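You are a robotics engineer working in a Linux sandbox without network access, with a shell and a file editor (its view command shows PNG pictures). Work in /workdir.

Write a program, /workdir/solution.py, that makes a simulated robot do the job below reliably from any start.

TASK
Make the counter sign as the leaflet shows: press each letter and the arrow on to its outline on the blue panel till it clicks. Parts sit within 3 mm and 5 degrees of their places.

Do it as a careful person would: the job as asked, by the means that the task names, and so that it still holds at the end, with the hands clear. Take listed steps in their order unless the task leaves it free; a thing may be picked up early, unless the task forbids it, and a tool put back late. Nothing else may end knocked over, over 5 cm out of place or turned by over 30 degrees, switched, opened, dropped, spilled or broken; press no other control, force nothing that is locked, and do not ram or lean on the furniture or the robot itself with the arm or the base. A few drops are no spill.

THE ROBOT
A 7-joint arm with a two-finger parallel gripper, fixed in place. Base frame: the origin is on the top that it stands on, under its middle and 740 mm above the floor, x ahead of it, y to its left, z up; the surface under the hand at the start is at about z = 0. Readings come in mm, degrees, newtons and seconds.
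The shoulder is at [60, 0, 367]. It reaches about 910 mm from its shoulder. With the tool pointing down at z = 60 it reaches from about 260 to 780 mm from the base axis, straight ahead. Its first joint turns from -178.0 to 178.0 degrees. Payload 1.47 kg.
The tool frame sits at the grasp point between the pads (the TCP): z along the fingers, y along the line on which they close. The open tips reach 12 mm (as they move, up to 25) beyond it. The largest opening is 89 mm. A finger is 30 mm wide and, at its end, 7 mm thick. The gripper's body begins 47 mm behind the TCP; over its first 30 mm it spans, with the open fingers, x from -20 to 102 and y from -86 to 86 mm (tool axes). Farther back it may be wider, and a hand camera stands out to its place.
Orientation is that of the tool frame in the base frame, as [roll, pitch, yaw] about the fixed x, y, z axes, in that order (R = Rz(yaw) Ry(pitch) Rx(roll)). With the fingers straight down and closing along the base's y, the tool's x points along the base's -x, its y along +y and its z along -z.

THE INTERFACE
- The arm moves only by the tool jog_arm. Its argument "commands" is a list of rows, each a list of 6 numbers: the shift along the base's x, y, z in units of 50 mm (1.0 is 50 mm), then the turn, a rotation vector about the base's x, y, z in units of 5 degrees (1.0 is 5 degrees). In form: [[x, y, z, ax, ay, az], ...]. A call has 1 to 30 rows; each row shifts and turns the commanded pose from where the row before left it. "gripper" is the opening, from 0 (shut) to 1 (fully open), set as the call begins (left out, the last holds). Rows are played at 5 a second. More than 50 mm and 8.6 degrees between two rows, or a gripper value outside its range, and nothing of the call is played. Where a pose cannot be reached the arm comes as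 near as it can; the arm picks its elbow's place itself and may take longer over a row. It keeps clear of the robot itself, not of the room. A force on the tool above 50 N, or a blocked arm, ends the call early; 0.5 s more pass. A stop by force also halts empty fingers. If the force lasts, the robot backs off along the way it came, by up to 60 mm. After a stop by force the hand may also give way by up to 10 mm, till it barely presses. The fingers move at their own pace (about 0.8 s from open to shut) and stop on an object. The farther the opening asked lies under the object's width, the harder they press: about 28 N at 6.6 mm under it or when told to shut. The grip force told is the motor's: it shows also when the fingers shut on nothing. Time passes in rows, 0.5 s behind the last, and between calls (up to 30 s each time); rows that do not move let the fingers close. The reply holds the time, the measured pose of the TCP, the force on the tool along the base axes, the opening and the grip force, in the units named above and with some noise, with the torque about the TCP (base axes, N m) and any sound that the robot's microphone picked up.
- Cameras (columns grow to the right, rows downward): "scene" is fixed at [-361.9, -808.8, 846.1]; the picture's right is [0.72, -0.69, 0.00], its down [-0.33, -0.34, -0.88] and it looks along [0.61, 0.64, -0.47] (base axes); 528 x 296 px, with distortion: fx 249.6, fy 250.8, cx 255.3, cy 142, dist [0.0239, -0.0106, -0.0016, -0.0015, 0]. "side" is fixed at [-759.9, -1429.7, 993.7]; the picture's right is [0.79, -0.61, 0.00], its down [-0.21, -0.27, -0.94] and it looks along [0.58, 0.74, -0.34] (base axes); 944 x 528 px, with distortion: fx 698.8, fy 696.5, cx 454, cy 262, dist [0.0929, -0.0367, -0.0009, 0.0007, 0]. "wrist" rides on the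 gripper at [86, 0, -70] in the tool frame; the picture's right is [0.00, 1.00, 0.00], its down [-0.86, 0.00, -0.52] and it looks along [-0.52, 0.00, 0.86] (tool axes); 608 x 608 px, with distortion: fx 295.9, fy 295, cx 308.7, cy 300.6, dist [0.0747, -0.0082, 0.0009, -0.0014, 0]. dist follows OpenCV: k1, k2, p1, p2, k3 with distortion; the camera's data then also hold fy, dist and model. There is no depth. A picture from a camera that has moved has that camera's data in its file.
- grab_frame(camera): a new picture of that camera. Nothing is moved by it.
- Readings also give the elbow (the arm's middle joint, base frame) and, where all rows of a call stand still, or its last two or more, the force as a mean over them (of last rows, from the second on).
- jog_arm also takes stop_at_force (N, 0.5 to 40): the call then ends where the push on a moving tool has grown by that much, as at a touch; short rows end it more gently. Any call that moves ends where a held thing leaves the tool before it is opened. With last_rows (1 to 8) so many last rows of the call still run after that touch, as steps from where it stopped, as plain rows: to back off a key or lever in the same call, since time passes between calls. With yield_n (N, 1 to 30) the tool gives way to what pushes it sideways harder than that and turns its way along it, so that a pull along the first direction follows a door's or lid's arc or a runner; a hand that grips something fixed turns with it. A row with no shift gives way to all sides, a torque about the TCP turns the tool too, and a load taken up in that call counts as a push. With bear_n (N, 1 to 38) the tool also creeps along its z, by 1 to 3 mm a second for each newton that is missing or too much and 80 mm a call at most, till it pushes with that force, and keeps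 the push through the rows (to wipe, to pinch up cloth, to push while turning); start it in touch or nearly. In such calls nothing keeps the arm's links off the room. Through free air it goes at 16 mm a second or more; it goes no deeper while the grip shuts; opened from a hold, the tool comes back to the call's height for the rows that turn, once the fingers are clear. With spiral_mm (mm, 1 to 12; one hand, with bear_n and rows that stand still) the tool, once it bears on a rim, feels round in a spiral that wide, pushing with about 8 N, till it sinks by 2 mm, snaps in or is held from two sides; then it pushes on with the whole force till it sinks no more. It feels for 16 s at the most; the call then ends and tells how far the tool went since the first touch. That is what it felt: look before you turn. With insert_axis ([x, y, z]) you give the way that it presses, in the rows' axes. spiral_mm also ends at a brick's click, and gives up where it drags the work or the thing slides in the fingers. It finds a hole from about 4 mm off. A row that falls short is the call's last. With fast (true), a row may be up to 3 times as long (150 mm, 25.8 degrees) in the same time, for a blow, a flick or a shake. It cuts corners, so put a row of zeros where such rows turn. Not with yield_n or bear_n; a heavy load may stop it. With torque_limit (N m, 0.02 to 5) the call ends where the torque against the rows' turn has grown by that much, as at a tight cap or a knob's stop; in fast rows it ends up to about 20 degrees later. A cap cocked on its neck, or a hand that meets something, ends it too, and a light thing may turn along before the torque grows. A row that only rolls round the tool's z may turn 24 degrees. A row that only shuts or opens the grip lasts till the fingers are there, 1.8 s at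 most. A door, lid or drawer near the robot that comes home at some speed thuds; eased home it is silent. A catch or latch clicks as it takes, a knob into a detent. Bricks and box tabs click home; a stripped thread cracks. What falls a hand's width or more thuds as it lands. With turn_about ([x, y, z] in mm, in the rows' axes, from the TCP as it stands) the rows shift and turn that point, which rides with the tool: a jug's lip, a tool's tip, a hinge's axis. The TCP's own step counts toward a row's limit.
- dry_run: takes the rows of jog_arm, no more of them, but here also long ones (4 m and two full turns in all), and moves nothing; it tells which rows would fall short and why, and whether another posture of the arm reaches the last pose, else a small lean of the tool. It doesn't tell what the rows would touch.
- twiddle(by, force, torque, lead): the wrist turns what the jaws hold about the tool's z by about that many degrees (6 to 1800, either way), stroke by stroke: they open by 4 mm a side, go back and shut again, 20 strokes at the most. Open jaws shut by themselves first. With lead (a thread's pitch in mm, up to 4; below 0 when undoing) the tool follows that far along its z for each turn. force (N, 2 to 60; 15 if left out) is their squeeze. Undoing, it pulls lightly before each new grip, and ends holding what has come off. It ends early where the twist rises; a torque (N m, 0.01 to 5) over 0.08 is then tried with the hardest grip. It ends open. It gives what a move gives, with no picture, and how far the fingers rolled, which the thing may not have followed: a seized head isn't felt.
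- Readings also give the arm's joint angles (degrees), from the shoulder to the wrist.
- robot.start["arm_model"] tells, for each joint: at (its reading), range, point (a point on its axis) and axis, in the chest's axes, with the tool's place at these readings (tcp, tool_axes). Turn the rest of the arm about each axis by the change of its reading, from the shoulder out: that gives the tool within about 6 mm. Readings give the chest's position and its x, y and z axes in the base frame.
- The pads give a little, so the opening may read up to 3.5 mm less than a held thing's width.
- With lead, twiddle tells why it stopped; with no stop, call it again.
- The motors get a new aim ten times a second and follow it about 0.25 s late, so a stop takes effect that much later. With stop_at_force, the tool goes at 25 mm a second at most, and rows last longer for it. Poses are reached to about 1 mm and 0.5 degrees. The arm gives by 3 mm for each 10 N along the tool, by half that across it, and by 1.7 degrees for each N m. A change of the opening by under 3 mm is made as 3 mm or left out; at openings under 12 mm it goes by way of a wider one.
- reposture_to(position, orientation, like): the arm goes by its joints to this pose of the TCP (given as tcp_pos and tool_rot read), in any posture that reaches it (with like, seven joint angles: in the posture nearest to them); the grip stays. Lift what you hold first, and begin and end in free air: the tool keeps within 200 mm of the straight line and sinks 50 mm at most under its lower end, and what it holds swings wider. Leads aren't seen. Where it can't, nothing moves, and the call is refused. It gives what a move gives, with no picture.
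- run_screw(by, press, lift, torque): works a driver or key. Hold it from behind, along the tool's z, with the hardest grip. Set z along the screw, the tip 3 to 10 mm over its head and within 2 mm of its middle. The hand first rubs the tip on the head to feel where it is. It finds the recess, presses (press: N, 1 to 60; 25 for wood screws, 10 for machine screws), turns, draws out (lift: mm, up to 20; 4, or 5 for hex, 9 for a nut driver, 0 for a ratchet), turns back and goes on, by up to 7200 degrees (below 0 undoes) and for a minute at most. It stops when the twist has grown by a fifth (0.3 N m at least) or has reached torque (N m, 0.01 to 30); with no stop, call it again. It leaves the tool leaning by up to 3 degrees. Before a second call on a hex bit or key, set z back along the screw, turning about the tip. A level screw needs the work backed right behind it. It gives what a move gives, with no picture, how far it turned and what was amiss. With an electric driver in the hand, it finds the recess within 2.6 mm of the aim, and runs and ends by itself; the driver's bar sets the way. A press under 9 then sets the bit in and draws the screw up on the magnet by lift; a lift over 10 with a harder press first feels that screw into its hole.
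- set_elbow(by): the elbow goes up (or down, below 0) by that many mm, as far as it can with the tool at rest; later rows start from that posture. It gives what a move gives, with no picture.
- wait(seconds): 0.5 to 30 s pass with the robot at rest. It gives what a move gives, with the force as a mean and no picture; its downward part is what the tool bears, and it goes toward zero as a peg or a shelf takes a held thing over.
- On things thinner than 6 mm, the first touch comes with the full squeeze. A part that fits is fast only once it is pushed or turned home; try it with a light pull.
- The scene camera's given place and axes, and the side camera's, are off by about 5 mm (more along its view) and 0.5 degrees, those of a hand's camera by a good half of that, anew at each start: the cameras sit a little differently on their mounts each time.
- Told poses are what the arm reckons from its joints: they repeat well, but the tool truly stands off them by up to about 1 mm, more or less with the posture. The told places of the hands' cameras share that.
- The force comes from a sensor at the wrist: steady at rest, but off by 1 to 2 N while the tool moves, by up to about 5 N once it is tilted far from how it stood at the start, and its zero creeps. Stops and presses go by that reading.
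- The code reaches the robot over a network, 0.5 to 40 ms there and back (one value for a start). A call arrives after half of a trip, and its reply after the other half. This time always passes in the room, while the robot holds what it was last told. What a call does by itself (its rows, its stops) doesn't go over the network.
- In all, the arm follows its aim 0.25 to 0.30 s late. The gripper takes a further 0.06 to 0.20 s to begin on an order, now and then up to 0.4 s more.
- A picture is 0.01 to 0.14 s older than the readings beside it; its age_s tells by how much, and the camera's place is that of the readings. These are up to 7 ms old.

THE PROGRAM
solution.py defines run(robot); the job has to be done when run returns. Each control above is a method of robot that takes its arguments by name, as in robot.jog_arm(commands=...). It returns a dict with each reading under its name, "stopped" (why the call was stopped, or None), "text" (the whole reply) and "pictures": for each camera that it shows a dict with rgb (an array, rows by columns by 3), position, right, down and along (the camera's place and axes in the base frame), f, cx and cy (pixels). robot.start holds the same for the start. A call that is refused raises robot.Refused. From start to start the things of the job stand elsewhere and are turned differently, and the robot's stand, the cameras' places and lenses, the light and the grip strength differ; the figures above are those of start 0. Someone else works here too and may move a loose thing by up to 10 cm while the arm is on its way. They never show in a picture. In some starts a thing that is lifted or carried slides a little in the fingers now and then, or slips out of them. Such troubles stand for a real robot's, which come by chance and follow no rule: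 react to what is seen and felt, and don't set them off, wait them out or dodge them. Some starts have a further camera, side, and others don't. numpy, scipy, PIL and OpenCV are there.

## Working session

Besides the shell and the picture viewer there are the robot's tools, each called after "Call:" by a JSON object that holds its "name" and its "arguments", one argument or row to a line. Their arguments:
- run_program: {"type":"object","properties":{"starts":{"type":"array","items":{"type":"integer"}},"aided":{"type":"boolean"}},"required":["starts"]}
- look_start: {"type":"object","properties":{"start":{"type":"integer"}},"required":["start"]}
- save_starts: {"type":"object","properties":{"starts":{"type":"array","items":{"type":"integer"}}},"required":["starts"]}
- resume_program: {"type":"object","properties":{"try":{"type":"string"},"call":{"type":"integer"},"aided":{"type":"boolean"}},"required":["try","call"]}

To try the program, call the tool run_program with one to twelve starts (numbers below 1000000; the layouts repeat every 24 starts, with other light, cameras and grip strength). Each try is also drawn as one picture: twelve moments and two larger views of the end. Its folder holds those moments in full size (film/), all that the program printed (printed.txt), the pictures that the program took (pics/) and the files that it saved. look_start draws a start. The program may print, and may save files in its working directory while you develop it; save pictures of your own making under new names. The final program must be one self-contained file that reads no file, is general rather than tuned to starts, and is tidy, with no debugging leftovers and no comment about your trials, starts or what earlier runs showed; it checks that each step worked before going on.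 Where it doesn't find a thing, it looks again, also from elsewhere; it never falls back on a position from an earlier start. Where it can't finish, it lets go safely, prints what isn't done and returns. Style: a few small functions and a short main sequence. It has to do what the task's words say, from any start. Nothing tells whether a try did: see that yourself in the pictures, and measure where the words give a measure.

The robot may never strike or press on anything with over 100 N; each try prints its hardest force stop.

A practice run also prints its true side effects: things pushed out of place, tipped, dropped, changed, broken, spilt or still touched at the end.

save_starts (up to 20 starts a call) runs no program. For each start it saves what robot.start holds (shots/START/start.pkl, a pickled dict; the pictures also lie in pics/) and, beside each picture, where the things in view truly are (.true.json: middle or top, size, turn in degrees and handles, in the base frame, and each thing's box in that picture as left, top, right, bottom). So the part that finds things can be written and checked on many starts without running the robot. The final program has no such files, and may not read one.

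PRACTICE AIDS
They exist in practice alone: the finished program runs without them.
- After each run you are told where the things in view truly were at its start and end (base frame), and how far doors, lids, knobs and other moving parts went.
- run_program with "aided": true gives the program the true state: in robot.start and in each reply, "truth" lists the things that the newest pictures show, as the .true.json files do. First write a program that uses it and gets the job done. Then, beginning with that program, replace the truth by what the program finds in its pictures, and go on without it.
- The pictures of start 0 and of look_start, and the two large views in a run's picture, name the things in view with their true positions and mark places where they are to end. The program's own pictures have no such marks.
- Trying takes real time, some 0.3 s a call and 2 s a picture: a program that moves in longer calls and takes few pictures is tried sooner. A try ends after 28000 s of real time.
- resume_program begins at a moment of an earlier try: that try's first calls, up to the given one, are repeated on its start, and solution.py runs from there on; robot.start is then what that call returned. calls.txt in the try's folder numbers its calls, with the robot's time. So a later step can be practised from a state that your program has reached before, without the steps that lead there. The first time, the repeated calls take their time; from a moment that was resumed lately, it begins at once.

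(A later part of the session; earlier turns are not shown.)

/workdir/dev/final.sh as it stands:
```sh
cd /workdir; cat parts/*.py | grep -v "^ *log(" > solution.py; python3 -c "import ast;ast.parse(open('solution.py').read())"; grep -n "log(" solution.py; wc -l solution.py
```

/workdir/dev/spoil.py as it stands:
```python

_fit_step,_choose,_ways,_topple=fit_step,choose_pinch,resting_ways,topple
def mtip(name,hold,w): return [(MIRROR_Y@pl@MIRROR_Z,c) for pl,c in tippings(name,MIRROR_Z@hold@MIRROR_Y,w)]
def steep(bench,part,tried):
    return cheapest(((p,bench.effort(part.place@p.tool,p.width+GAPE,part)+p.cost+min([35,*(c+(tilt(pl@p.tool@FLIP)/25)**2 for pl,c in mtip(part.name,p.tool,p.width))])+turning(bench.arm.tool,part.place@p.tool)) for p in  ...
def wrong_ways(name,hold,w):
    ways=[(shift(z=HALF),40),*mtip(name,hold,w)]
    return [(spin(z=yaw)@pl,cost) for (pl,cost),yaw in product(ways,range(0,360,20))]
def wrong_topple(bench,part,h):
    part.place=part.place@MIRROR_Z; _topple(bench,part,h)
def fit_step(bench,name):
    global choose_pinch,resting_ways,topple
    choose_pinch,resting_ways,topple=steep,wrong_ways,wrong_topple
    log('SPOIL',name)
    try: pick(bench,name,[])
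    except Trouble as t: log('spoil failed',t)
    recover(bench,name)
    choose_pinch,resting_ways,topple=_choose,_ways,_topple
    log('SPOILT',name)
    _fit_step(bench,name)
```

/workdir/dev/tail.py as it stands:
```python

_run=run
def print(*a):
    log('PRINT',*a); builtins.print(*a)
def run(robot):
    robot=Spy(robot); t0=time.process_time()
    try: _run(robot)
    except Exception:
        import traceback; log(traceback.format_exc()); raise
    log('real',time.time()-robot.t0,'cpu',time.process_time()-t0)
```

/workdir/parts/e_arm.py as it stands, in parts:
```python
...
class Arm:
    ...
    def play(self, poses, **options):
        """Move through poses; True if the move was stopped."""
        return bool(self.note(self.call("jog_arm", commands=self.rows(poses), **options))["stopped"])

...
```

```bash
cd /workdir && d=$(ls -d runs/022_*); cat $d/log.txt | cut -c1-200 | sed 's/q=\[[^]]*\]//;s/M=\[[^]]*\]//;s/commands/c/' | grep -v "dry every" | sed -n '20,110p'
```

```text
  [21] jog_ {'c': 7} t=110.4 p=[254.3, 327.3, 192.9] r=[179.9, -0.2, 89.8] F=[0.1, -0.1, -0.5]  w=88.8/0.0  
  [22] jog_ {'c': 6} t=112.2 p=[250.7, 328.6, 191.1] r=[179.9, 0.2, 129.7] F=[0.1, -0.2, -0.2]  w=88.8/0.0  
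  [23] grab
panel [245.82 326.25  17.43   0.15  -0.05   7.1 ] 0.9306808037045778
mount [ 1.25  0.95  7.24 -0.16 -0.14 -0.1 ] 1.8092636270395368
  scan E [221.9   94.47  16.99  -0.14  -0.06 -54.02] 0 0.87 False 0
  scan Y [223.37 301.26  17.02  -0.     0.02 112.9 ] 0 0.32 False 0
  scan R [285.55 292.81  16.4    0.02  -0.06   7.59] 0 0.49 False 0
  scan A [455.38 407.23  17.58  18.77  -3.89  24.73] 19 0.47 False 0
  scan P [ 155.56  433.04   16.8    -0.11   -0.06 -103.12] 0 0.34 False 0
  scan A [288.35 527.87  16.83  -9.52  -3.35 156.69] 7 0.92 False 0
  scan H [465.85 534.3   17.26 -39.66 -13.4  174.79] 27 0.47 False 0
  scan E [373.62 630.94  16.76   0.17  -0.03 -10.66] 0 0.77 False 0
  scan H [307.38 641.15  16.82   0.14   0.15 -40.56] 0 0.88 False 0
  scan E [221.55  94.05  17.     0.     0.04 -53.69] 0 0.86 False 1
  scan Y [278.12 282.97  16.36  -0.03  -0.     6.66] 0 0 False 1
  scan A [286.16 528.71  15.45   2.89  -1.48 156.94] 2 0.79 False 1
  scan R [330.71   0.3   16.98  -2.15   0.54  87.31] 2 0.7 False 0
  scan Y [340.98  69.82  17.17 -27.67   6.02 -79.09] 26 0.8 False 0
  scan R [162.69 432.87  16.34  -2.26 -21.36  74.67] 20 0.42 False 0
  scan arrow [334.91 -66.91  17.02  13.74  18.71 -86.69] 21 0.83 False 0
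  scan E [220.66  94.18  16.9   -0.08   0.16 -53.66] 0 0.81 False 1
  scan R [330.03   0.75  17.06   0.51  -1.67  86.15] 2 0.77 False 1
  scan Y [344.35  72.53  16.66   0.09   0.06 -79.03] 0 0.77 False 1
  scan arrow [332.49 -68.99  17.58  -5.2   18.89 -83.91] 18 0.77 False 1
  [25] jog_ {'c': 3} t=135.0 p=[152.8, 342.6, 173.1] r=[-179.8, 0.1, 125.3] F=[0.1, 0.3, -0.3]  w=88.8/0.0  
  [26] grab
  scan Y [ 148.36  251.08   17.06    1.86   29.59 -167.97] 20 0.39 False 0
  scan P [164.6  328.82  24.39  59.16 -35.56  53.3 ] 66 0.31 False 0
  scan P [165.75 448.84  23.23 -90.23  13.78 -10.04] 91 0.32 False 0
  [28] jog_ {'c': 8} t=150.2 p=[148.6, 342.8, 172.4] r=[179.9, -0.1, 75.4] F=[0.2, 0.0, -0.4]  w=88.8/0.1  
  [29] grab
  scan P [223.8  252.87  25.36  45.86   0.56  10.08] 46 0.48 False 0
  scan P [215.03 340.71  24.87  62.43 -15.71  -4.98] 64 0.43 False 0
  scan A [163.74 453.42  16.67 -26.01  -8.9   86.7 ] 25 0.31 False 0
  [31] jog_ {'c': 3} t=162.4 p=[247.9, 319.7, 172.0] r=[180.0, 0.0, 59.6] F=[0.0, 0.3, -0.6]  w=88.8/0.0  
  [32] grab
  scan Y [ 224.73  229.67   25.69  -24.23   -5.96 -118.3 ] 21 0.27 False 1
  scan A [444.72 195.35  17.48 -10.19 -10.94  11.27] 15 0.52 False 0
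  scan Y [ 153.72  291.07   16.74    0.     -0.01 -168.52] 0 0 False 0
  scan P [420.82 280.18  16.9    8.98 -22.16   8.8 ] 24 0.34 False 0
  scan Y [307.34 310.96  16.58  17.12  -9.92  65.64] 19 0.25 False 0
  scan P [143.44 348.62  21.5   55.28 -48.24 -76.24] 67 0.32 False 0
  scan Y [324.56 402.24  17.22   0.     0.05  24.26] 0 0 False 0
  scan P [153.89 463.04  17.64  17.91  12.31  70.82] 20 0.33 False 0
  [34] jog_ {'c': 8} t=189.1 p=[356.3, 598.9, 167.2] r=[179.9, -11.9, 63.6] F=[0.5, 0.0, -0.8]  w=88.8/0.0  
  [35] grab
  scan E [373.94 630.29  16.77  -0.24  -0.04 -10.64] 0 0.81 True 1
  scan H [307.52 640.7   16.8    0.13   0.3  -40.87] 0 0.77 True 1
  scan A [287.59 527.16  16.99   0.07   0.11 156.91] 0 0.77 True 1
  [37] jog_ {'c': 6} t=192.6 p=[304.9, 639.9, 173.1] r=[179.9, 0.0, 18.8] F=[0.4, 0.4, -0.8]  w=88.8/0.0  
  [38] grab
  scan E [373.84 630.33  15.83  -0.47   0.11 -10.64] 0 0.85 True 1
  scan H [307.61 640.86  16.73   0.11   0.42 -40.83] 0 0.8 True 1
  scan A [288.16 527.93  17.65  -0.02   0.09 157.02] 0 0.77 True 1
  [40] jog_ {'c': 3} t=195.2 p=[281.5, 527.5, 173.5] r=[-179.4, -0.3, 16.9] F=[0.5, 0.1, -0.1]  w=88.8/0.1  
  [41] grab
  scan H [307.24 641.31  15.99   0.21   0.45 -40.79] 0 0.82 True 1
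  scan A [284.7  527.55  15.56  28.86   2.92 154.09] 21 0.76 True 1
  scan Y [374.49 380.69  17.07  13.16  14.94  28.89] 20 0.12 False 0
  scan P [160.62 444.58  23.14 -89.1   14.32 -14.35] 90 0.8 True 0
  [42] jog_ {'c': 1} t=206.5 p=[282.5, 527.3, 172.6] r=[-179.9, -0.1, 16.9] F=[0.2, 0.0, -0.4]  w=88.8/0.2  mean force: [0.34, 0.07, -0.4]
  [43] jog_ {'c': 1, 'gripper': 0.0} t=208.1 p=[282.4, 527.3, 172.8] r=[-179.9, -0.1, 16.9] F=[0.3, 0.1, -0.6]  w=0.0/22.0  mean force: [0.28, 
  [45] jog_ {'c': 7} t=210.0 p=[242.9, 508.6, 148.6] r=[179.9, -0.3, 65.5] F=[0.2, 0.0, -0.3]  w=0.0/22.4  
  [46] jog_ {'c': 7} t=212.0 p=[205.0, 491.1, 125.7] r=[-179.7, 0.0, 115.1] F=[-0.2, -0.4, -0.7]  w=0.0/22.0  
  [47] jog_ {'c': 6} t=213.8 p=[169.5, 474.8, 104.8] r=[179.7, 0.1, 157.0] F=[0.3, -0.1, -0.5]  w=0.0/22.4  
  [48] jog_ {'c': 11, 'stop_at_force': 4} t=216.5 p=[171.2, 475.4, 64.7] r=[179.9, 0.2, 157.4] F=[0.2, -0.1, -0.2]  w=0.0/22.0  
  [49] jog_ {'c': 11, 'stop_at_force': 4} t=219.3 p=[157.7, 434.8, 65.0] r=[-179.9, -0.3, 157.4] F=[0.1, -0.1, -0.3]  w=0.0/22.4  
  [50] jog_ {'c': 2} t=220.2 p=[157.6, 434.4, 94.3] r=[-179.9, -0.3, 157.4] F=[0.2, 0.1, -0.6]  w=0.0/21.9  
PRINT P: it stood on its edge
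  [51] jog_ {'c': 1} t=221.0 p=[157.9, 434.6, 94.2] r=[-179.9, -0.3, 157.4] F=[0.2, 0.1, -0.5]  w=0.0/22.0  mean force: [0.23, 0.09, -0.5]
  [52] jog_ {'c': 1, 'gripper': 1.0} t=222.6 p=[157.9, 434.6, 94.0] r=[-179.9, -0.3, 157.4] F=[0.3, 0.0, -0.5]  w=88.5/0.0  mean force: [0.2
  [54] jog_ {'c': 4} t=224.1 p=[162.2, 441.0, 173.9] r=[-180.0, 0.3, 126.8] F=[0.0, -0.2, -0.6]  w=88.5/0.1  
  [55] grab
  scan A [287.77 527.75  16.97  -0.38  -0.21 157.  ] 0 0.89 True 1
  scan P [ 158.89  333.75   24.3  -110.74  -42.16  122.75] 88 0.3 False 0
  scan P [150.87 418.83  15.51 -16.34   2.58 -17.35] 16 0.91 True 0
pinch 144 11.999999999999943 60.010226110435 1.158002456421199 (array([10.57,  8.36,  0.  ]), np.float64(47.50854720620996))
  [57] jog_ {'c': 2} t=233.9 p=[152.6, 418.8, 88.8] r=[-166.4, -2.4, 125.1] F=[-0.4, 0.7, -0.6]  w=88.5/0.1  
  [58] jog_ {'c': 1, 'gripper': 0.83} t=235.0 p=[152.7, 418.8, 88.8] r=[-166.4, -2.4, 125.1] F=[-0.3, 0.5, -0.7]  w=74.5/0.0  mean force: [-
  [59] grab
hover P [150.84 418.76  15.14 -14.59   2.22 -16.98] 15 0.8863577033780056 0.37445654733157163 1.815437795760713
pinch 0 0.0 34.0 0.6105302521223934 (array([ 0.96, 14.67, -0.  ]), np.float64(-93.64656482031634))
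  [61] jog_ {'c': 7} t=237.8 p=[156.9, 422.5, 88.6] r=[-172.9, 10.9, 76.1] F=[0.0, 0.3, -0.2]  w=74.5/0.0  
  [62] jog_ {'c': 7} t=240.0 p=[159.6, 426.4, 88.9] r=[172.1, 11.0, 24.8] F=[-0.4, 0.3, -0.3]  w=74.5/0.1  
  [63] jog_ {'c': 6} t=241.7 p=[162.1, 429.2, 88.3] r=[165.7, 0.2, -16.8] F=[-0.3, 0.2, 0.0]  w=74.5/0.1  
  [64] jog_ {'c': 1, 'gripper': 0.7} t=242.9 p=[162.1, 429.1, 88.3] r=[165.7, 0.2, -16.7] F=[-0.2, 0.2, -0.1]  w=61.5/0.1  mean force: [-0.22
  [65] grab
hover P [150.37 418.56  15.14 -16.2    2.9  -17.54] 16 0.8507371693867123 0.5049866645698597 1.832283196462343
pinch 0 0.0 34.0 0.9802276228287817 (array([ 1.59, 16.32,  0.  ]), np.float64(-94.2430479262593))
  [67] jog_ {'c': 2, 'gripper': 0.54} t=244.7 p=[163.5, 431.0, 63.6] r=[163.4, 0.4, -17.8] F=[-0.5, 0.6, 0.3]  w=47.5/0.1  
```

```bash
cd /workdir && cat parts/*.py dev/hook.py dev/spoil.py dev/tail.py > solution.py
```

```text
(no output)
```

Call:
{"name": "run_program", "arguments": {
  "starts": [55,94],
  "aided": true
}}

```text
start 55: the program ran to its end; ended at 1180 s after 838 calls; force stops 0; side effects: none; picture: runs/023_start55/film.png
truly, at the start (base frame, mm): blue sign panel middle [367.0, -406.0, 9.0], turned -174.0 degrees; letter p middle [379.0, -592.0, 17.0], turned -175.0 degrees; letter a middle [259.0, -621.0, 17.0], turned 86.0 degrees; letter y middle [292.0, -199.0, 17.0], turned -78.0 degrees; sign arrow middle [357.0, -80.0, 17.0], turned -159.0 degrees; letter h middle [340.0, -713.0, 17.0], turned -138.0 degrees; letter e middle [246.0, -712.0, 17.0], turned 110.0 degrees; letter r middle [274.0, -61.0, 17.0], turned 14.0 degrees; letter e middle [369.0, -157.0, 17.0], turned 50.0 degrees; counter sign leaflet middle [67.0, -382.0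, 133.0], turned 97.0 degrees
truly, at the end (base frame, mm): blue sign panel middle [367.0, -406.0, 9.0], turned -174.0 degrees; letter p middle [466.0, -435.0, 20.0], turned -174.0 degrees; letter a middle [403.0, -442.0, 20.0], turned -173.0 degrees; letter y middle [339.0, -449.0, 20.0], turned -174.0 degrees; sign arrow middle [275.0, -456.0, 20.0], turned -174.0 degrees; letter h middle [458.0, -355.0, 20.0], turned -174.0 degrees; letter e middle [267.0, -376.0, 20.0], turned -174.0 degrees; letter r middle [329.0, -369.0, 20.0], turned -174.0 degrees; letter e middle [394.0, -362.0, 20.0], turned -174.0 degrees; counter sign leaflet middle [67.0, -382.0, 133.0], turned 97.0 degrees; left letter board middle [306.0, -662.0, 5.0], turned 93.0 degrees; right letter board middle [301.0, -134.0, 5.0], turned 94.0 degrees
truly, parts that move: brown spares carton left bottom flap turns from 90 (shut) to 0 (open) degrees: 0 at the start, 0 to 0 on the way, 0 at the end; brown spares carton front bottom flap turns from 90 (shut) to 0 (open) degrees: 0 at the start, 0 to 0 on the way, 0 at the end; brown spares carton back bottom flap turns from 90 (shut) to 0 (open) degrees: 0 at the start, 0 to 0 on the way, 0 at the end
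A: it stood on its edge
A: it is not seen in the fingers
A: the part slipped out of the fingers
Y: it cannot be seated as it is held
Y: the part slipped out of the fingers
Y: it cannot be seated as it is held
arrow: the part slipped out of the fingers
E: it cannot be seated as it is held
E: the part slipped out of the fingers
E: it stood on its edge
R: the fingers did not close on it
R: it cannot be seated as it is held
R: it cannot be seated as it is held
E: it stood on its edge
E: it stood on its edge
E: it cannot be seated as it is held
The sign is made: all parts have clicked home.

start 94: the program ran to its end; ended at 951 s after 673 calls; force stops 0; side effects: none; picture: runs/023_start94/film.png
truly, at the start (base frame, mm): blue sign panel middle [249.0, 322.0, 9.0], turned 7.0 degrees; letter p middle [211.0, 500.0, 17.0], turned -21.0 degrees; letter a middle [287.0, 526.0, 17.0], turned 157.0 degrees; letter y middle [344.0, 71.0, 17.0], turned -79.0 degrees; sign arrow middle [333.0, -68.0, 16.0], turned -89.0 degrees; letter h middle [307.0, 640.0, 17.0], turned -41.0 degrees; letter e middle [373.0, 629.0, 17.0], turned -11.0 degrees; letter r middle [329.0, -1.0, 17.0], turned 87.0 degrees; letter e middle [221.0, 93.0, 17.0], turned -54.0 degrees; counter sign leaflet middle [536.0, 355.0, 133.0], turned -93.0 degrees; right letter board middle [304.0, 23.0, 5.0], turned -85.0 degrees; left letter board middle [293.0, 571.0, 5.0], turned -98.0 degrees
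truly, at the end (base frame, mm): blue sign panel middle [249.0, 322.0, 9.0], turned 7.0 degrees; letter p middle [149.0, 350.0, 20.0], turned 7.0 degrees; letter a middle [212.0, 357.0, 20.0], turned 7.0 degrees; letter y middle [276.0, 365.0, 20.0], turned 7.0 degrees; sign arrow middle [340.0, 373.0, 20.0], turned 7.0 degrees; letter h middle [159.0, 270.0, 20.0], turned -173.0 degrees; letter e middle [349.0, 294.0, 20.0], turned 7.0 degrees; letter r middle [287.0, 286.0, 20.0], turned 7.0 degrees; letter e middle [222.0, 278.0, 20.0], turned 7.0 degrees; counter sign leaflet middle [536.0, 355.0, 133.0], turned -93.0 degrees; left letter board middle [293.0, 571.0, 5.0], turned -98.0 degrees; right letter board middle [304.0, 23.0, 5.0], turned -85.0 degrees
P: the part slipped out of the fingers
A: the part slipped out of the fingers
Y: it stood on its edge
arrow: it stood on its edge
H: the part slipped out of the fingers
H: it cannot be seated as it is held
H: it cannot be seated as it is held
R: it cannot be seated as it is held
The sign is made: all parts have clicked home.
```

```bash
cd /workdir && sh dev/final.sh; awk 'length>120{print FILENAME": "FNR": "length}' solution.py; grep -n -i "open(\|pickle\|truth\|trial\|debug\|TODO" solution.py; grep -n "#" solution.py | cut -c1-150; md5sum solution.py; cp solution.py dev/old/final_a.py
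```

```text
1343 solution.py
13:# ---------------------------------------------------------------- poses (4 x 4; mm and degrees)
85:# ---------------------------------------------------------------- the kit
93:# Rims run counter-clockwise and holes clockwise, about the middle of each part.
108:# The leaflet's steps in their order: part, and its place on the panel.
111:# The half turn that brings a part's back up and leaves its shape as it was, where there is one.
113:HALF = 8.0                  # half of a part's thickness
118:PRINT_SCALE = np.array([286 / 290, 186 / 190, 1])       # the print stops short of the panel's rim
194:# ---------------------------------------------------------------- seeing
219:        self.hand = np.float32(patches == patches[-1, 0])       # the dark patch that joins the picture's foot
388:# ---------------------------------------------------------------- finding
390:CHART, CHART_HALF, CELL = shift(300), 800, 4.0      # a map of all that the arm can reach
393:SURE, LIKELY, FAINT = 0.72, 0.58, 0.43              # shares of a thing's edges that the picture bears out
401:    near: bool = False      # seen from close by
536:# ---------------------------------------------------------------- the arm
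541:FLIP = spin(180)            # turns an upright frame into one with the fingers down
544:CARRY, HIGH = 42.0, 380.0   # heights that clear all that lies about, and all that stands
700:        self.hold = None        # the tool's pose in the frame of the part that it holds
701:        self.stuck = False      # the last way could not be followed to its end
702:        self.focus = SHOULDER   # where the part in work was last known to be
800:# ---------------------------------------------------------------- planning
802:TIP_RISE = 3.0              # of the fingertips above a part's back
803:GAPE = 14.0                 # how much wider than a part the fingers open to take it
810:    tool: np.ndarray        # in the part's frame
813:    turn: float             # of the closing line against the part
925:# ---------------------------------------------------------------- the bench and what lies on it
927:SURVEYS = [(24, (72, 24, -24, -72)), (10, (-96, -48, 0, 48, 96))]       # lean, and azimuths
930:NEAR = 330.0                # the camera sees a part well from within this distance
939:        self.viewed = []        # the last poses that pictures were taken from
940:        self.source = SHOULDER  # where the last part was first taken from
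1025:                enough = FAINT if slant(part.place) > 70 else LIKELY       # a part on its edge shows little
1080:# ---------------------------------------------------------------- the work
1082:SET_GAPE = 7.0              # how much the fingers open to let go
1084:STANDING = 80.0             # a height that clears a part on its edge
1085:LOW_PUSH = 26.0             # a height that meets a part on its edge and clears one that lies
1086:GIVE = np.array([0.15, 0.15, 0.3, 1.7, 1.7, 0])     # of the arm, in mm a newton and degrees a newton metre
1247:        # Giving way to side force and torque keeps the push straight and in the middle.
2609469c42d33cab29901312bd06d440  solution.py
```

Call:
{"name": "run_program", "arguments": {
  "starts": [1200,1201,1202,1203,1204,1205,1206,1207,1208,1209,1210,1211]
}}

```text
start 1200: the program ran to its end; ended at 417 s after 326 calls; force stops 0; side effects: none; picture: runs/024_start1200/film.png
truly, at the start (base frame, mm): blue sign panel middle [286.0, -191.0, 9.0], turned -97.0 degrees; letter p middle [247.0, 83.0, 17.0], turned -153.0 degrees; letter a middle [388.0, 45.0, 15.0], turned -140.0 degrees; letter y middle [373.0, -446.0, 17.0], turned -99.0 degrees; sign arrow middle [288.0, -400.0, 17.0], turned -123.0 degrees; letter h middle [237.0, 169.0, 16.0], turned 71.0 degrees; letter e middle [327.0, 128.0, 17.0], turned -79.0 degrees; letter r middle [321.0, -532.0, 17.0], turned 118.0 degrees; letter e middle [203.0, -391.0, 17.0], turned 67.0 degrees; counter sign leaflet middle [576.0, -247.0, 133.0], turned -93.0 degrees; left letter board middle [287.0, 80.0, 5.0], turned -84.0 degrees
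truly, at the end (base frame, mm): blue sign panel middle [286.0, -191.0, 9.0], turned -97.0 degrees; letter p middle [338.0, -100.0, 20.0], turned -96.0 degrees; letter a middle [330.0, -164.0, 20.0], turned -97.0 degrees; letter y middle [322.0, -227.0, 20.0], turned -97.0 degrees; sign arrow middle [315.0, -291.0, 20.0], turned -97.0 degrees; letter h middle [258.0, -91.0, 20.0], turned 83.0 degrees; letter e middle [251.0, -154.0, 20.0], turned -97.0 degrees; letter r middle [243.0, -219.0, 20.0], turned -97.0 degrees; letter e middle [235.0, -281.0, 20.0], turned -97.0 degrees; counter sign leaflet middle [576.0, -247.0, 133.0], turned -93.0 degrees; left letter board middle [287.0, 80.0, 5.0], turned -84.0 degrees; right letter board middle [290.0, -475.0, 5.0], turned -90.0 degrees
truly, parts that move: brown spares carton left bottom flap turns from 90 (shut) to 0 (open) degrees: 0 at the start, 0 to 0 on the way, 0 at the end; brown spares carton front bottom flap turns from 90 (shut) to 0 (open) degrees: 0 at the start, 0 to 0 on the way, 0 at the end; brown spares carton back bottom flap turns from 90 (shut) to 0 (open) degrees: 0 at the start, 0 to 0 on the way, 0 at the end
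P: the fingers did not close on it
The sign is made: all parts have clicked home.

start 1201: the program ran to its end; ended at 426 s after 340 calls; force stops 0; side effects: none; picture: runs/024_start1201/film.png
truly, at the start (base frame, mm): blue sign panel middle [451.0, -67.0, 9.0], turned 137.0 degrees; letter p middle [629.0, -223.0, 17.0], turned -140.0 degrees; letter a middle [556.0, -281.0, 17.0], turned 133.0 degrees; letter y middle [239.0, 11.0, 17.0], turned 69.0 degrees; sign arrow middle [222.0, 235.0, 17.0], turned -141.0 degrees; letter h middle [705.0, -247.0, 17.0], turned 130.0 degrees; letter e middle [670.0, -344.0, 17.0], turned -140.0 degrees; letter r middle [189.0, 70.0, 17.0], turned 131.0 degrees; letter e middle [270.0, 160.0, 17.0], turned 78.0 degrees; counter sign leaflet middle [314.0, -313.0, 133.0], turned 134.0 degrees; left letter board middle [618.0, -275.0, 5.0], turned 140.0 degrees
truly, at the end (base frame, mm): blue sign panel middle [451.0, -68.0, 9.0], turned 137.0 degrees; letter p middle [494.0, -162.0, 20.0], turned 137.0 degrees; letter a middle [447.0, -119.0, 20.0], turned 138.0 degrees; letter y middle [400.0, -75.0, 20.0], turned 137.0 degrees; sign arrow middle [353.0, -32.0, 20.0], turned 137.0 degrees; letter h middle [549.0, -103.0, 20.0], turned -43.0 degrees; letter e middle [502.0, -60.0, 20.0], turned 137.0 degrees; letter r middle [454.0, -16.0, 20.0], turned 137.0 degrees; letter e middle [407.0, 27.0, 20.0], turned 137.0 degrees; counter sign leaflet middle [314.0, -313.0, 133.0], turned 134.0 degrees; left letter board middle [618.0, -275.0, 5.0], turned 140.0 degrees; right letter board middle [227.0, 125.0, 5.0], turned 140.0 degrees
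truly, parts that move: brown spares carton left bottom flap turns from 90 (shut) to 0 (open) degrees: 0 at the start, 0 to 0 on the way, 0 at the end; brown spares carton front bottom flap turns from 90 (shut) to 0 (open) degrees: 0 at the start, 0 to 0 on the way, 0 at the end; brown spares carton back bottom flap turns from 90 (shut) to 0 (open) degrees: 0 at the start, 0 to 0 on the way, 0 at the end
Y: the part slipped out of the fingers
The sign is made: all parts have clicked home.

start 1202: the program ran to its end; ended at 440 s after 343 calls; force stops 0; side effects: none; picture: runs/024_start1202/film.png
truly, at the start (base frame, mm): blue sign panel middle [504.0, -73.0, 9.0], turned 66.0 degrees; letter p middle [708.0, -209.0, 17.0], turned 92.0 degrees; letter a middle [629.0, -263.0, 17.0], turned 28.0 degrees; letter y middle [242.0, 19.0, 17.0], turned 123.0 degrees; sign arrow middle [256.0, 211.0, 17.0], turned 32.0 degrees; letter h middle [745.0, -328.0, 17.0], turned -92.0 degrees; letter e middle [670.0, -415.0, 17.0], turned -176.0 degrees; letter r middle [190.0, 92.0, 17.0], turned 133.0 degrees; letter e middle [306.0, 70.0, 17.0], turned -65.0 degrees; counter sign leaflet middle [284.0, -324.0, 133.0], turned 133.0 degrees
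truly, at the end (base frame, mm): blue sign panel middle [503.0, -73.0, 9.0], turned 66.0 degrees; letter p middle [427.0, -144.0, 20.0], turned 66.0 degrees; letter a middle [453.0, -86.0, 20.0], turned 66.0 degrees; letter y middle [479.0, -27.0, 20.0], turned 66.0 degrees; sign arrow middle [505.0, 32.0, 20.0], turned 66.0 degrees; letter h middle [500.0, -176.0, 20.0], turned -114.0 degrees; letter e middle [526.0, -118.0, 20.0], turned 66.0 degrees; letter r middle [552.0, -59.0, 20.0], turned 66.0 degrees; letter e middle [578.0, -1.0, 20.0], turned 66.0 degrees; left letter board middle [661.0, -294.0, 5.0], turned 135.0 degrees; counter sign leaflet middle [284.0, -324.0, 133.0], turned 133.0 degrees; right letter board middle [253.0, 95.0, 5.0], turned 138.0 degrees
truly, parts that move: brown spares carton left bottom flap turns from 90 (shut) to 0 (open) degrees: 0 at the start, 0 to 0 on the way, 0 at the end; brown spares carton back bottom flap turns from 90 (shut) to 0 (open) degrees: 0 at the start, 0 to 0 on the way, 0 at the end; brown spares carton front bottom flap turns from 90 (shut) to 0 (open) degrees: 0 at the start, 0 to 0 on the way, 0 at the end
The sign is made: all parts have clicked home.

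start 1203: the program ran to its end; ended at 413 s after 329 calls; force stops 0; side effects: none; picture: runs/024_start1203/film.png
truly, at the start (base frame, mm): blue sign panel middle [583.0, -85.0, 9.0], turned 34.0 degrees; letter p middle [728.0, -225.0, 17.0], turned 137.0 degrees; letter a middle [658.0, -304.0, 17.0], turned -62.0 degrees; letter y middle [335.0, -14.0, 17.0], turned 74.0 degrees; sign arrow middle [360.0, 168.0, 17.0], turned 114.0 degrees; letter h middle [806.0, -347.0, 15.0], turned 152.0 degrees; letter e middle [735.0, -385.0, 17.0], turned 158.0 degrees; letter r middle [286.0, 69.0, 17.0], turned 92.0 degrees; letter e middle [432.0, 108.0, 17.0], turned -38.0 degrees; counter sign leaflet middle [351.0, -284.0, 133.0], turned 129.0 degrees; right letter board middle [338.0, 78.0, 5.0], turned 133.0 degrees; left letter board middle [721.0, -287.0, 5.0], turned 129.0 degrees
truly, at the end (base frame, mm): blue sign panel middle [583.0, -85.0, 9.0], turned 34.0 degrees; letter p middle [481.0, -106.0, 20.0], turned 34.0 degrees; letter a middle [534.0, -70.0, 20.0], turned 35.0 degrees; letter y middle [587.0, -34.0, 20.0], turned 34.0 degrees; sign arrow middle [640.0, 2.0, 20.0], turned 35.0 degrees; letter h middle [526.0, -172.0, 20.0], turned 34.0 degrees; letter e middle [579.0, -136.0, 20.0], turned 34.0 degrees; letter r middle [633.0, -100.0, 20.0], turned 34.0 degrees; letter e middle [685.0, -64.0, 20.0], turned 34.0 degrees; left letter board middle [721.0, -287.0, 5.0], turned 129.0 degrees; counter sign leaflet middle [351.0, -284.0, 133.0], turned 129.0 degrees; right letter board middle [338.0, 78.0, 5.0], turned 133.0 degrees
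truly, parts that move: brown spares carton left bottom flap turns from 90 (shut) to 0 (open) degrees: 0 at the start, 0 to 0 on the way, 0 at the end; brown spares carton back bottom flap turns from 90 (shut) to 0 (open) degrees: 0 at the start, 0 to 0 on the way, 0 at the end; brown spares carton right bottom flap turns from 90 (shut) to 0 (open) degrees: -0 at the start, -0 to -0 on the way, -0 at the end; brown spares carton front bottom flap turns from 90 (shut) to 0 (open) degrees: 0 at the start, 0 to 0 on the way, 0 at the end
The sign is made: all parts have clicked home.

start 1204: the program ran to its end; ended at 478 s after 372 calls; force stops 0; side effects: none; picture: runs/024_start1204/film.png
truly, at the start (base frame, mm): blue sign panel middle [482.0, -151.0, 9.0], turned 47.0 degrees; letter p middle [661.0, -302.0, 17.0], turned 143.0 degrees; letter a middle [599.0, -364.0, 17.0], turned 128.0 degrees; letter y middle [293.0, -78.0, 17.0], turned 63.0 degrees; sign arrow middle [234.0, 115.0, 15.0], turned -127.0 degrees; letter h middle [733.0, -359.0, 17.0], turned -117.0 degrees; letter e middle [653.0, -460.0, 17.0], turned 154.0 degrees; letter r middle [211.0, -24.0, 17.0], turned -79.0 degrees; letter e middle [372.0, 18.0, 17.0], turned -101.0 degrees; counter sign leaflet middle [258.0, -326.0, 133.0], turned 136.0 degrees; right letter board middle [274.0, 1.0, 5.0], turned 144.0 degrees; left letter board middle [661.0, -364.0, 5.0], turned 135.0 degrees
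truly, at the end (base frame, mm): blue sign panel middle [482.0, -151.0, 9.0], turned 47.0 degrees; letter p middle [387.0, -194.0, 20.0], turned 47.0 degrees; letter a middle [431.0, -147.0, 20.0], turned 47.0 degrees; letter y middle [474.0, -100.0, 20.0], turned 46.0 degrees; sign arrow middle [518.0, -53.0, 20.0], turned 47.0 degrees; letter h middle [445.0, -248.0, 20.0], turned -133.0 degrees; letter e middle [489.0, -202.0, 20.0], turned 47.0 degrees; letter r middle [533.0, -154.0, 20.0], turned 47.0 degrees; letter e middle [576.0, -108.0, 20.0], turned 47.0 degrees; counter sign leaflet middle [258.0, -326.0, 133.0], turned 136.0 degrees; right letter board middle [274.0, 1.0, 5.0], turned 144.0 degrees; left letter board middle [661.0, -364.0, 5.0], turned 135.0 degrees
truly, parts that move: brown spares carton left bottom flap turns from 90 (shut) to 0 (open) degrees: 0 at the start, 0 to 0 on the way, 0 at the end
arrow: it cannot be seated as it is held
H: it cannot be seated as it is held
The sign is made: all parts have clicked home.

start 1205: the program ran to its end; ended at 472 s after 354 calls; force stops 0; side effects: none; picture: runs/024_start1205/film.png
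truly, at the start (base frame, mm): blue sign panel middle [364.0, -321.0, 9.0], turned 179.0 degrees; letter p middle [335.0, -508.0, 17.0], turned 65.0 degrees; letter a middle [226.0, -536.0, 17.0], turned 39.0 degrees; letter y middle [333.0, -104.0, 17.0], turned -66.0 degrees; sign arrow middle [396.0, 30.0, 17.0], turned -138.0 degrees; letter h middle [396.0, -611.0, 17.0], turned -100.0 degrees; letter e middle [232.0, -639.0, 17.0], turned -98.0 degrees; letter r middle [318.0, 17.0, 17.0], turned -34.0 degrees; letter e middle [410.0, -42.0, 14.0], turned -95.0 degrees; right letter board middle [310.0, -25.0, 5.0], turned 90.0 degrees; counter sign leaflet middle [47.0, -374.0, 133.0], turned 90.0 degrees; left letter board middle [310.0, -575.0, 5.0], turned 90.0 degrees
truly, at the end (base frame, mm): blue sign panel middle [364.0, -321.0, 9.0], turned 179.0 degrees; letter p middle [460.0, -362.0, 20.0], turned 179.0 degrees; letter a middle [396.0, -362.0, 20.0], turned 179.0 degrees; letter y middle [332.0, -361.0, 20.0], turned 179.0 degrees; sign arrow middle [267.0, -361.0, 20.0], turned 179.0 degrees; letter h middle [461.0, -282.0, 20.0], turned 179.0 degrees; letter e middle [397.0, -282.0, 20.0], turned 179.0 degrees; letter r middle [332.0, -281.0, 20.0], turned 179.0 degrees; letter e middle [269.0, -281.0, 20.0], turned 179.0 degrees; left letter board middle [310.0, -575.0, 5.0], turned 90.0 degrees; counter sign leaflet middle [47.0, -374.0, 133.0], turned 90.0 degrees; right letter board middle [310.0, -25.0, 5.0], turned 90.0 degrees
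R: the fingers did not close on it
The sign is made: all parts have clicked home.

start 1206: the program ran to its end; ended at 467 s after 350 calls; force stops 0; side effects: none; picture: runs/024_start1206/film.png
truly, at the start (base frame, mm): blue sign panel middle [372.0, 46.0, 9.0], turned -33.0 degrees; letter p middle [563.0, 148.0, 17.0], turned 126.0 degrees; letter a middle [634.0, 101.0, 17.0], turned 159.0 degrees; letter y middle [267.0, -235.0, 17.0], turned 147.0 degrees; sign arrow middle [102.0, -205.0, 14.0], turned -45.0 degrees; letter h middle [546.0, 269.0, 16.0], turned 155.0 degrees; letter e middle [640.0, 302.0, 17.0], turned 152.0 degrees; letter r middle [144.0, -255.0, 14.0], turned -146.0 degrees; letter e middle [312.0, -174.0, 17.0], turned -148.0 degrees; counter sign leaflet middle [577.0, -193.0, 133.0], turned -140.0 degrees; right letter board middle [234.0, -207.0, 5.0], turned -142.0 degrees
truly, at the end (base frame, mm): blue sign panel middle [372.0, 46.0, 9.0], turned -33.0 degrees; letter p middle [313.0, 132.0, 20.0], turned -33.0 degrees; letter a middle [367.0, 97.0, 20.0], turned -33.0 degrees; letter y middle [420.0, 62.0, 20.0], turned -33.0 degrees; sign arrow middle [474.0, 26.0, 20.0], turned -33.0 degrees; letter h middle [269.0, 65.0, 20.0], turned 147.0 degrees; letter e middle [323.0, 30.0, 20.0], turned -33.0 degrees; letter r middle [377.0, -6.0, 20.0], turned -33.0 degrees; letter e middle [430.0, -40.0, 20.0], turned -33.0 degrees; counter sign leaflet middle [577.0, -193.0, 133.0], turned -140.0 degrees; left letter board middle [612.0, 201.0, 5.0], turned -135.0 degrees; right letter board middle [237.0, -207.0, 5.0], turned -140.0 degrees
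Y: the fingers did not close on it
arrow: the part slipped out of the fingers
The sign is made: all parts have clicked home.

start 1207: the program ran to its end; ended at 427 s after 328 calls; force stops 0; side effects: none; picture: runs/024_start1207/film.png
truly, at the start (base frame, mm): blue sign panel middle [367.0, -406.0, 9.0], turned -174.0 degrees; letter p middle [379.0, -592.0, 17.0], turned -175.0 degrees; letter a middle [259.0, -621.0, 17.0], turned 86.0 degrees; letter y middle [292.0, -199.0, 17.0], turned -78.0 degrees; sign arrow middle [357.0, -80.0, 17.0], turned -159.0 degrees; letter h middle [340.0, -713.0, 17.0], turned -138.0 degrees; letter e middle [246.0, -712.0, 17.0], turned 110.0 degrees; letter r middle [274.0, -61.0, 17.0], turned 14.0 degrees; letter e middle [369.0, -157.0, 17.0], turned 50.0 degrees; right letter board middle [301.0, -134.0, 5.0], turned 94.0 degrees; counter sign leaflet middle [67.0, -382.0, 133.0], turned 97.0 degrees
truly, at the end (base frame, mm): blue sign panel middle [367.0, -406.0, 9.0], turned -174.0 degrees; letter p middle [467.0, -435.0, 20.0], turned -174.0 degrees; letter a middle [403.0, -442.0, 20.0], turned -174.0 degrees; letter y middle [339.0, -449.0, 20.0], turned -174.0 degrees; sign arrow middle [275.0, -456.0, 20.0], turned -174.0 degrees; letter h middle [458.0, -355.0, 20.0], turned -174.0 degrees; letter e middle [394.0, -362.0, 20.0], turned -174.0 degrees; letter r middle [330.0, -370.0, 20.0], turned -174.0 degrees; letter e middle [267.0, -377.0, 20.0], turned -174.0 degrees; counter sign leaflet middle [67.0, -382.0, 133.0], turned 97.0 degrees; left letter board middle [306.0, -662.0, 5.0], turned 93.0 degrees; right letter board middle [301.0, -134.0, 5.0], turned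 94.0 degrees
truly, parts that move: brown spares carton left bottom flap turns from 90 (shut) to 0 (open) degrees: 0 at the start, 0 to 0 on the way, 0 at the end; brown spares carton front bottom flap turns from 90 (shut) to 0 (open) degrees: 0 at the start, 0 to 0 on the way, 0 at the end; brown spares carton back bottom flap turns from 90 (shut) to 0 (open) degrees: 0 at the start, 0 to 0 on the way, 0 at the end
The sign is made: all parts have clicked home.

start 1208: the simulator could not run this start; take another

start 1209: the program ran to its end; ended at 415 s after 318 calls; force stops 0; side effects: none; picture: runs/024_start1209/film.png
truly, at the start (base frame, mm): blue sign panel middle [559.0, -71.0, 9.0], turned 143.0 degrees; letter p middle [720.0, -197.0, 17.0], turned 34.0 degrees; letter a middle [670.0, -294.0, 17.0], turned 128.0 degrees; letter y middle [343.0, 33.0, 17.0], turned 141.0 degrees; sign arrow middle [322.0, 192.0, 17.0], turned 68.0 degrees; letter h middle [813.0, -252.0, 17.0], turned -175.0 degrees; letter e middle [716.0, -390.0, 17.0], turned 85.0 degrees; letter r middle [293.0, 121.0, 17.0], turned 49.0 degrees; letter e middle [428.0, 87.0, 17.0], turned 60.0 degrees; right letter board middle [343.0, 95.0, 5.0], turned 135.0 degrees
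truly, at the end (base frame, mm): blue sign panel middle [558.0, -71.0, 9.0], turned 143.0 degrees; letter p middle [612.0, -160.0, 20.0], turned 143.0 degrees; letter a middle [560.0, -122.0, 20.0], turned 144.0 degrees; letter y middle [509.0, -84.0, 20.0], turned 143.0 degrees; sign arrow middle [457.0, -45.0, 20.0], turned 143.0 degrees; letter h middle [659.0, -96.0, 20.0], turned 143.0 degrees; letter e middle [608.0, -58.0, 20.0], turned 143.0 degrees; letter r middle [556.0, -19.0, 20.0], turned 143.0 degrees; letter e middle [505.0, 19.0, 20.0], turned 143.0 degrees; counter sign leaflet middle [307.0, -239.0, 133.0], turned 126.0 degrees; right letter board middle [343.0, 95.0, 5.0], turned 135.0 degrees; left letter board middle [732.0, -294.0, 5.0], turned 135.0 degrees
truly, parts that move: brown spares carton left bottom flap turns from 90 (shut) to 0 (open) degrees: 0 at the start, 0 to 0 on the way, 0 at the end; brown spares carton front bottom flap turns from 90 (shut) to 0 (open) degrees: 0 at the start, 0 to 0 on the way, 0 at the end; brown spares carton back bottom flap turns from 90 (shut) to 0 (open) degrees: 0 at the start, 0 to 0 on the way, 0 at the end; brown spares carton right bottom flap turns from 90 (shut) to 0 (open) degrees: -0 at the start, -0 to -0 on the way, -0 at the end
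The sign is made: all parts have clicked home.

start 1210: the program ran to its end; ended at 388 s after 309 calls; force stops 0; side effects: none; picture: runs/024_start1210/film.png
truly, at the start (base frame, mm): blue sign panel middle [271.0, 209.0, 9.0], turned -93.0 degrees; letter p middle [246.0, 431.0, 17.0], turned -82.0 degrees; letter a middle [238.0, 580.0, 13.0], turned 49.0 degrees; letter y middle [328.0, -4.0, 17.0], turned -110.0 degrees; sign arrow middle [249.0, -173.0, 15.0], turned -97.0 degrees; letter h middle [197.0, 498.0, 17.0], turned -169.0 degrees; letter e middle [370.0, 539.0, 17.0], turned -128.0 degrees; letter r middle [238.0, -106.0, 17.0], turned -79.0 degrees; letter e middle [246.0, -31.0, 17.0], turned -98.0 degrees; left letter board middle [290.0, 475.0, 5.0], turned -90.0 degrees; counter sign leaflet middle [558.0, 121.0, 133.0], turned -85.0 degrees
truly, at the end (base frame, mm): blue sign panel middle [271.0, 209.0, 9.0], turned -93.0 degrees; letter p middle [316.0, 302.0, 20.0], turned -93.0 degrees; letter a middle [313.0, 238.0, 20.0], turned -93.0 degrees; letter y middle [310.0, 175.0, 20.0], turned -94.0 degrees; sign arrow middle [306.0, 110.0, 20.0], turned -93.0 degrees; letter h middle [237.0, 307.0, 20.0], turned -93.0 degrees; letter e middle [233.0, 243.0, 20.0], turned -93.0 degrees; letter r middle [230.0, 178.0, 20.0], turned -93.0 degrees; letter e middle [226.0, 115.0, 20.0], turned -93.0 degrees; counter sign leaflet middle [558.0, 121.0, 133.0], turned -85.0 degrees; left letter board middle [290.0, 475.0, 5.0], turned -90.0 degrees; right letter board middle [290.0, -75.0, 5.0], turned -90.0 degrees
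The sign is made: all parts have clicked home.

start 1211: the program ran to its end; ended at 400 s after 318 calls; force stops 1, the hardest at 50 N; side effects: none; picture: runs/024_start1211/film.png
truly, at the start (base frame, mm): blue sign panel middle [506.0, -62.0, 9.0], turned 132.0 degrees; letter p middle [658.0, -203.0, 17.0], turned -127.0 degrees; letter a middle [604.0, -259.0, 17.0], turned -80.0 degrees; letter y middle [293.0, 53.0, 17.0], turned -161.0 degrees; sign arrow middle [319.0, 220.0, 17.0], turned -120.0 degrees; letter h middle [726.0, -152.0, 16.0], turned 4.0 degrees; letter e middle [681.0, -334.0, 17.0], turned 115.0 degrees; letter r middle [223.0, 92.0, 17.0], turned 135.0 degrees; letter e middle [387.0, 144.0, 17.0], turned 64.0 degrees; right letter board middle [301.0, 125.0, 5.0], turned 136.0 degrees; counter sign leaflet middle [276.0, -213.0, 133.0], turned 138.0 degrees; left letter board middle [697.0, -258.0, 5.0], turned 135.0 degrees
truly, at the end (base frame, mm): blue sign panel middle [506.0, -62.0, 9.0], turned 132.0 degrees; letter p middle [540.0, -160.0, 20.0], turned 132.0 degrees; letter a middle [498.0, -112.0, 20.0], turned 132.0 degrees; letter y middle [455.0, -65.0, 20.0], turned 132.0 degrees; sign arrow middle [412.0, -16.0, 20.0], turned 132.0 degrees; letter h middle [600.0, -107.0, 20.0], turned -48.0 degrees; letter e middle [557.0, -59.0, 20.0], turned 132.0 degrees; letter r middle [514.0, -10.0, 20.0], turned 132.0 degrees; letter e middle [472.0, 37.0, 20.0], turned 132.0 degrees; counter sign leaflet middle [276.0, -213.0, 133.0], turned 138.0 degrees; left letter board middle [696.0, -258.0, 5.0], turned 135.0 degrees; right letter board middle [301.0, 125.0, 5.0], turned 136.0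 degrees
truly, parts that move: brown spares carton left bottom flap turns from 90 (shut) to 0 (open) degrees: 0 at the start, 0 to 0 on the way, 0 at the end; brown spares carton front bottom flap turns from 90 (shut) to 0 (open) degrees: 0 at the start, 0 to 0 on the way, 0 at the end; brown spares carton back bottom flap turns from 90 (shut) to 0 (open) degrees: 0 at the start, 0 to 0 on the way, 0 at the end
The sign is made: all parts have clicked home.
```

```bash
cd /workdir && md5sum solution.py dev/old/final_a.py && wc -l solution.py && ls runs | tail -15
```

```text
2609469c42d33cab29901312bd06d440  solution.py
2609469c42d33cab29901312bd06d440  dev/old/final_a.py
1343 solution.py
021_start95
022_start94
023_start55
023_start94
024_start1200
024_start1201
024_start1202
024_start1203
024_start1204
024_start1205
024_start1206
024_start1207
024_start1209
024_start1210
024_start1211
```

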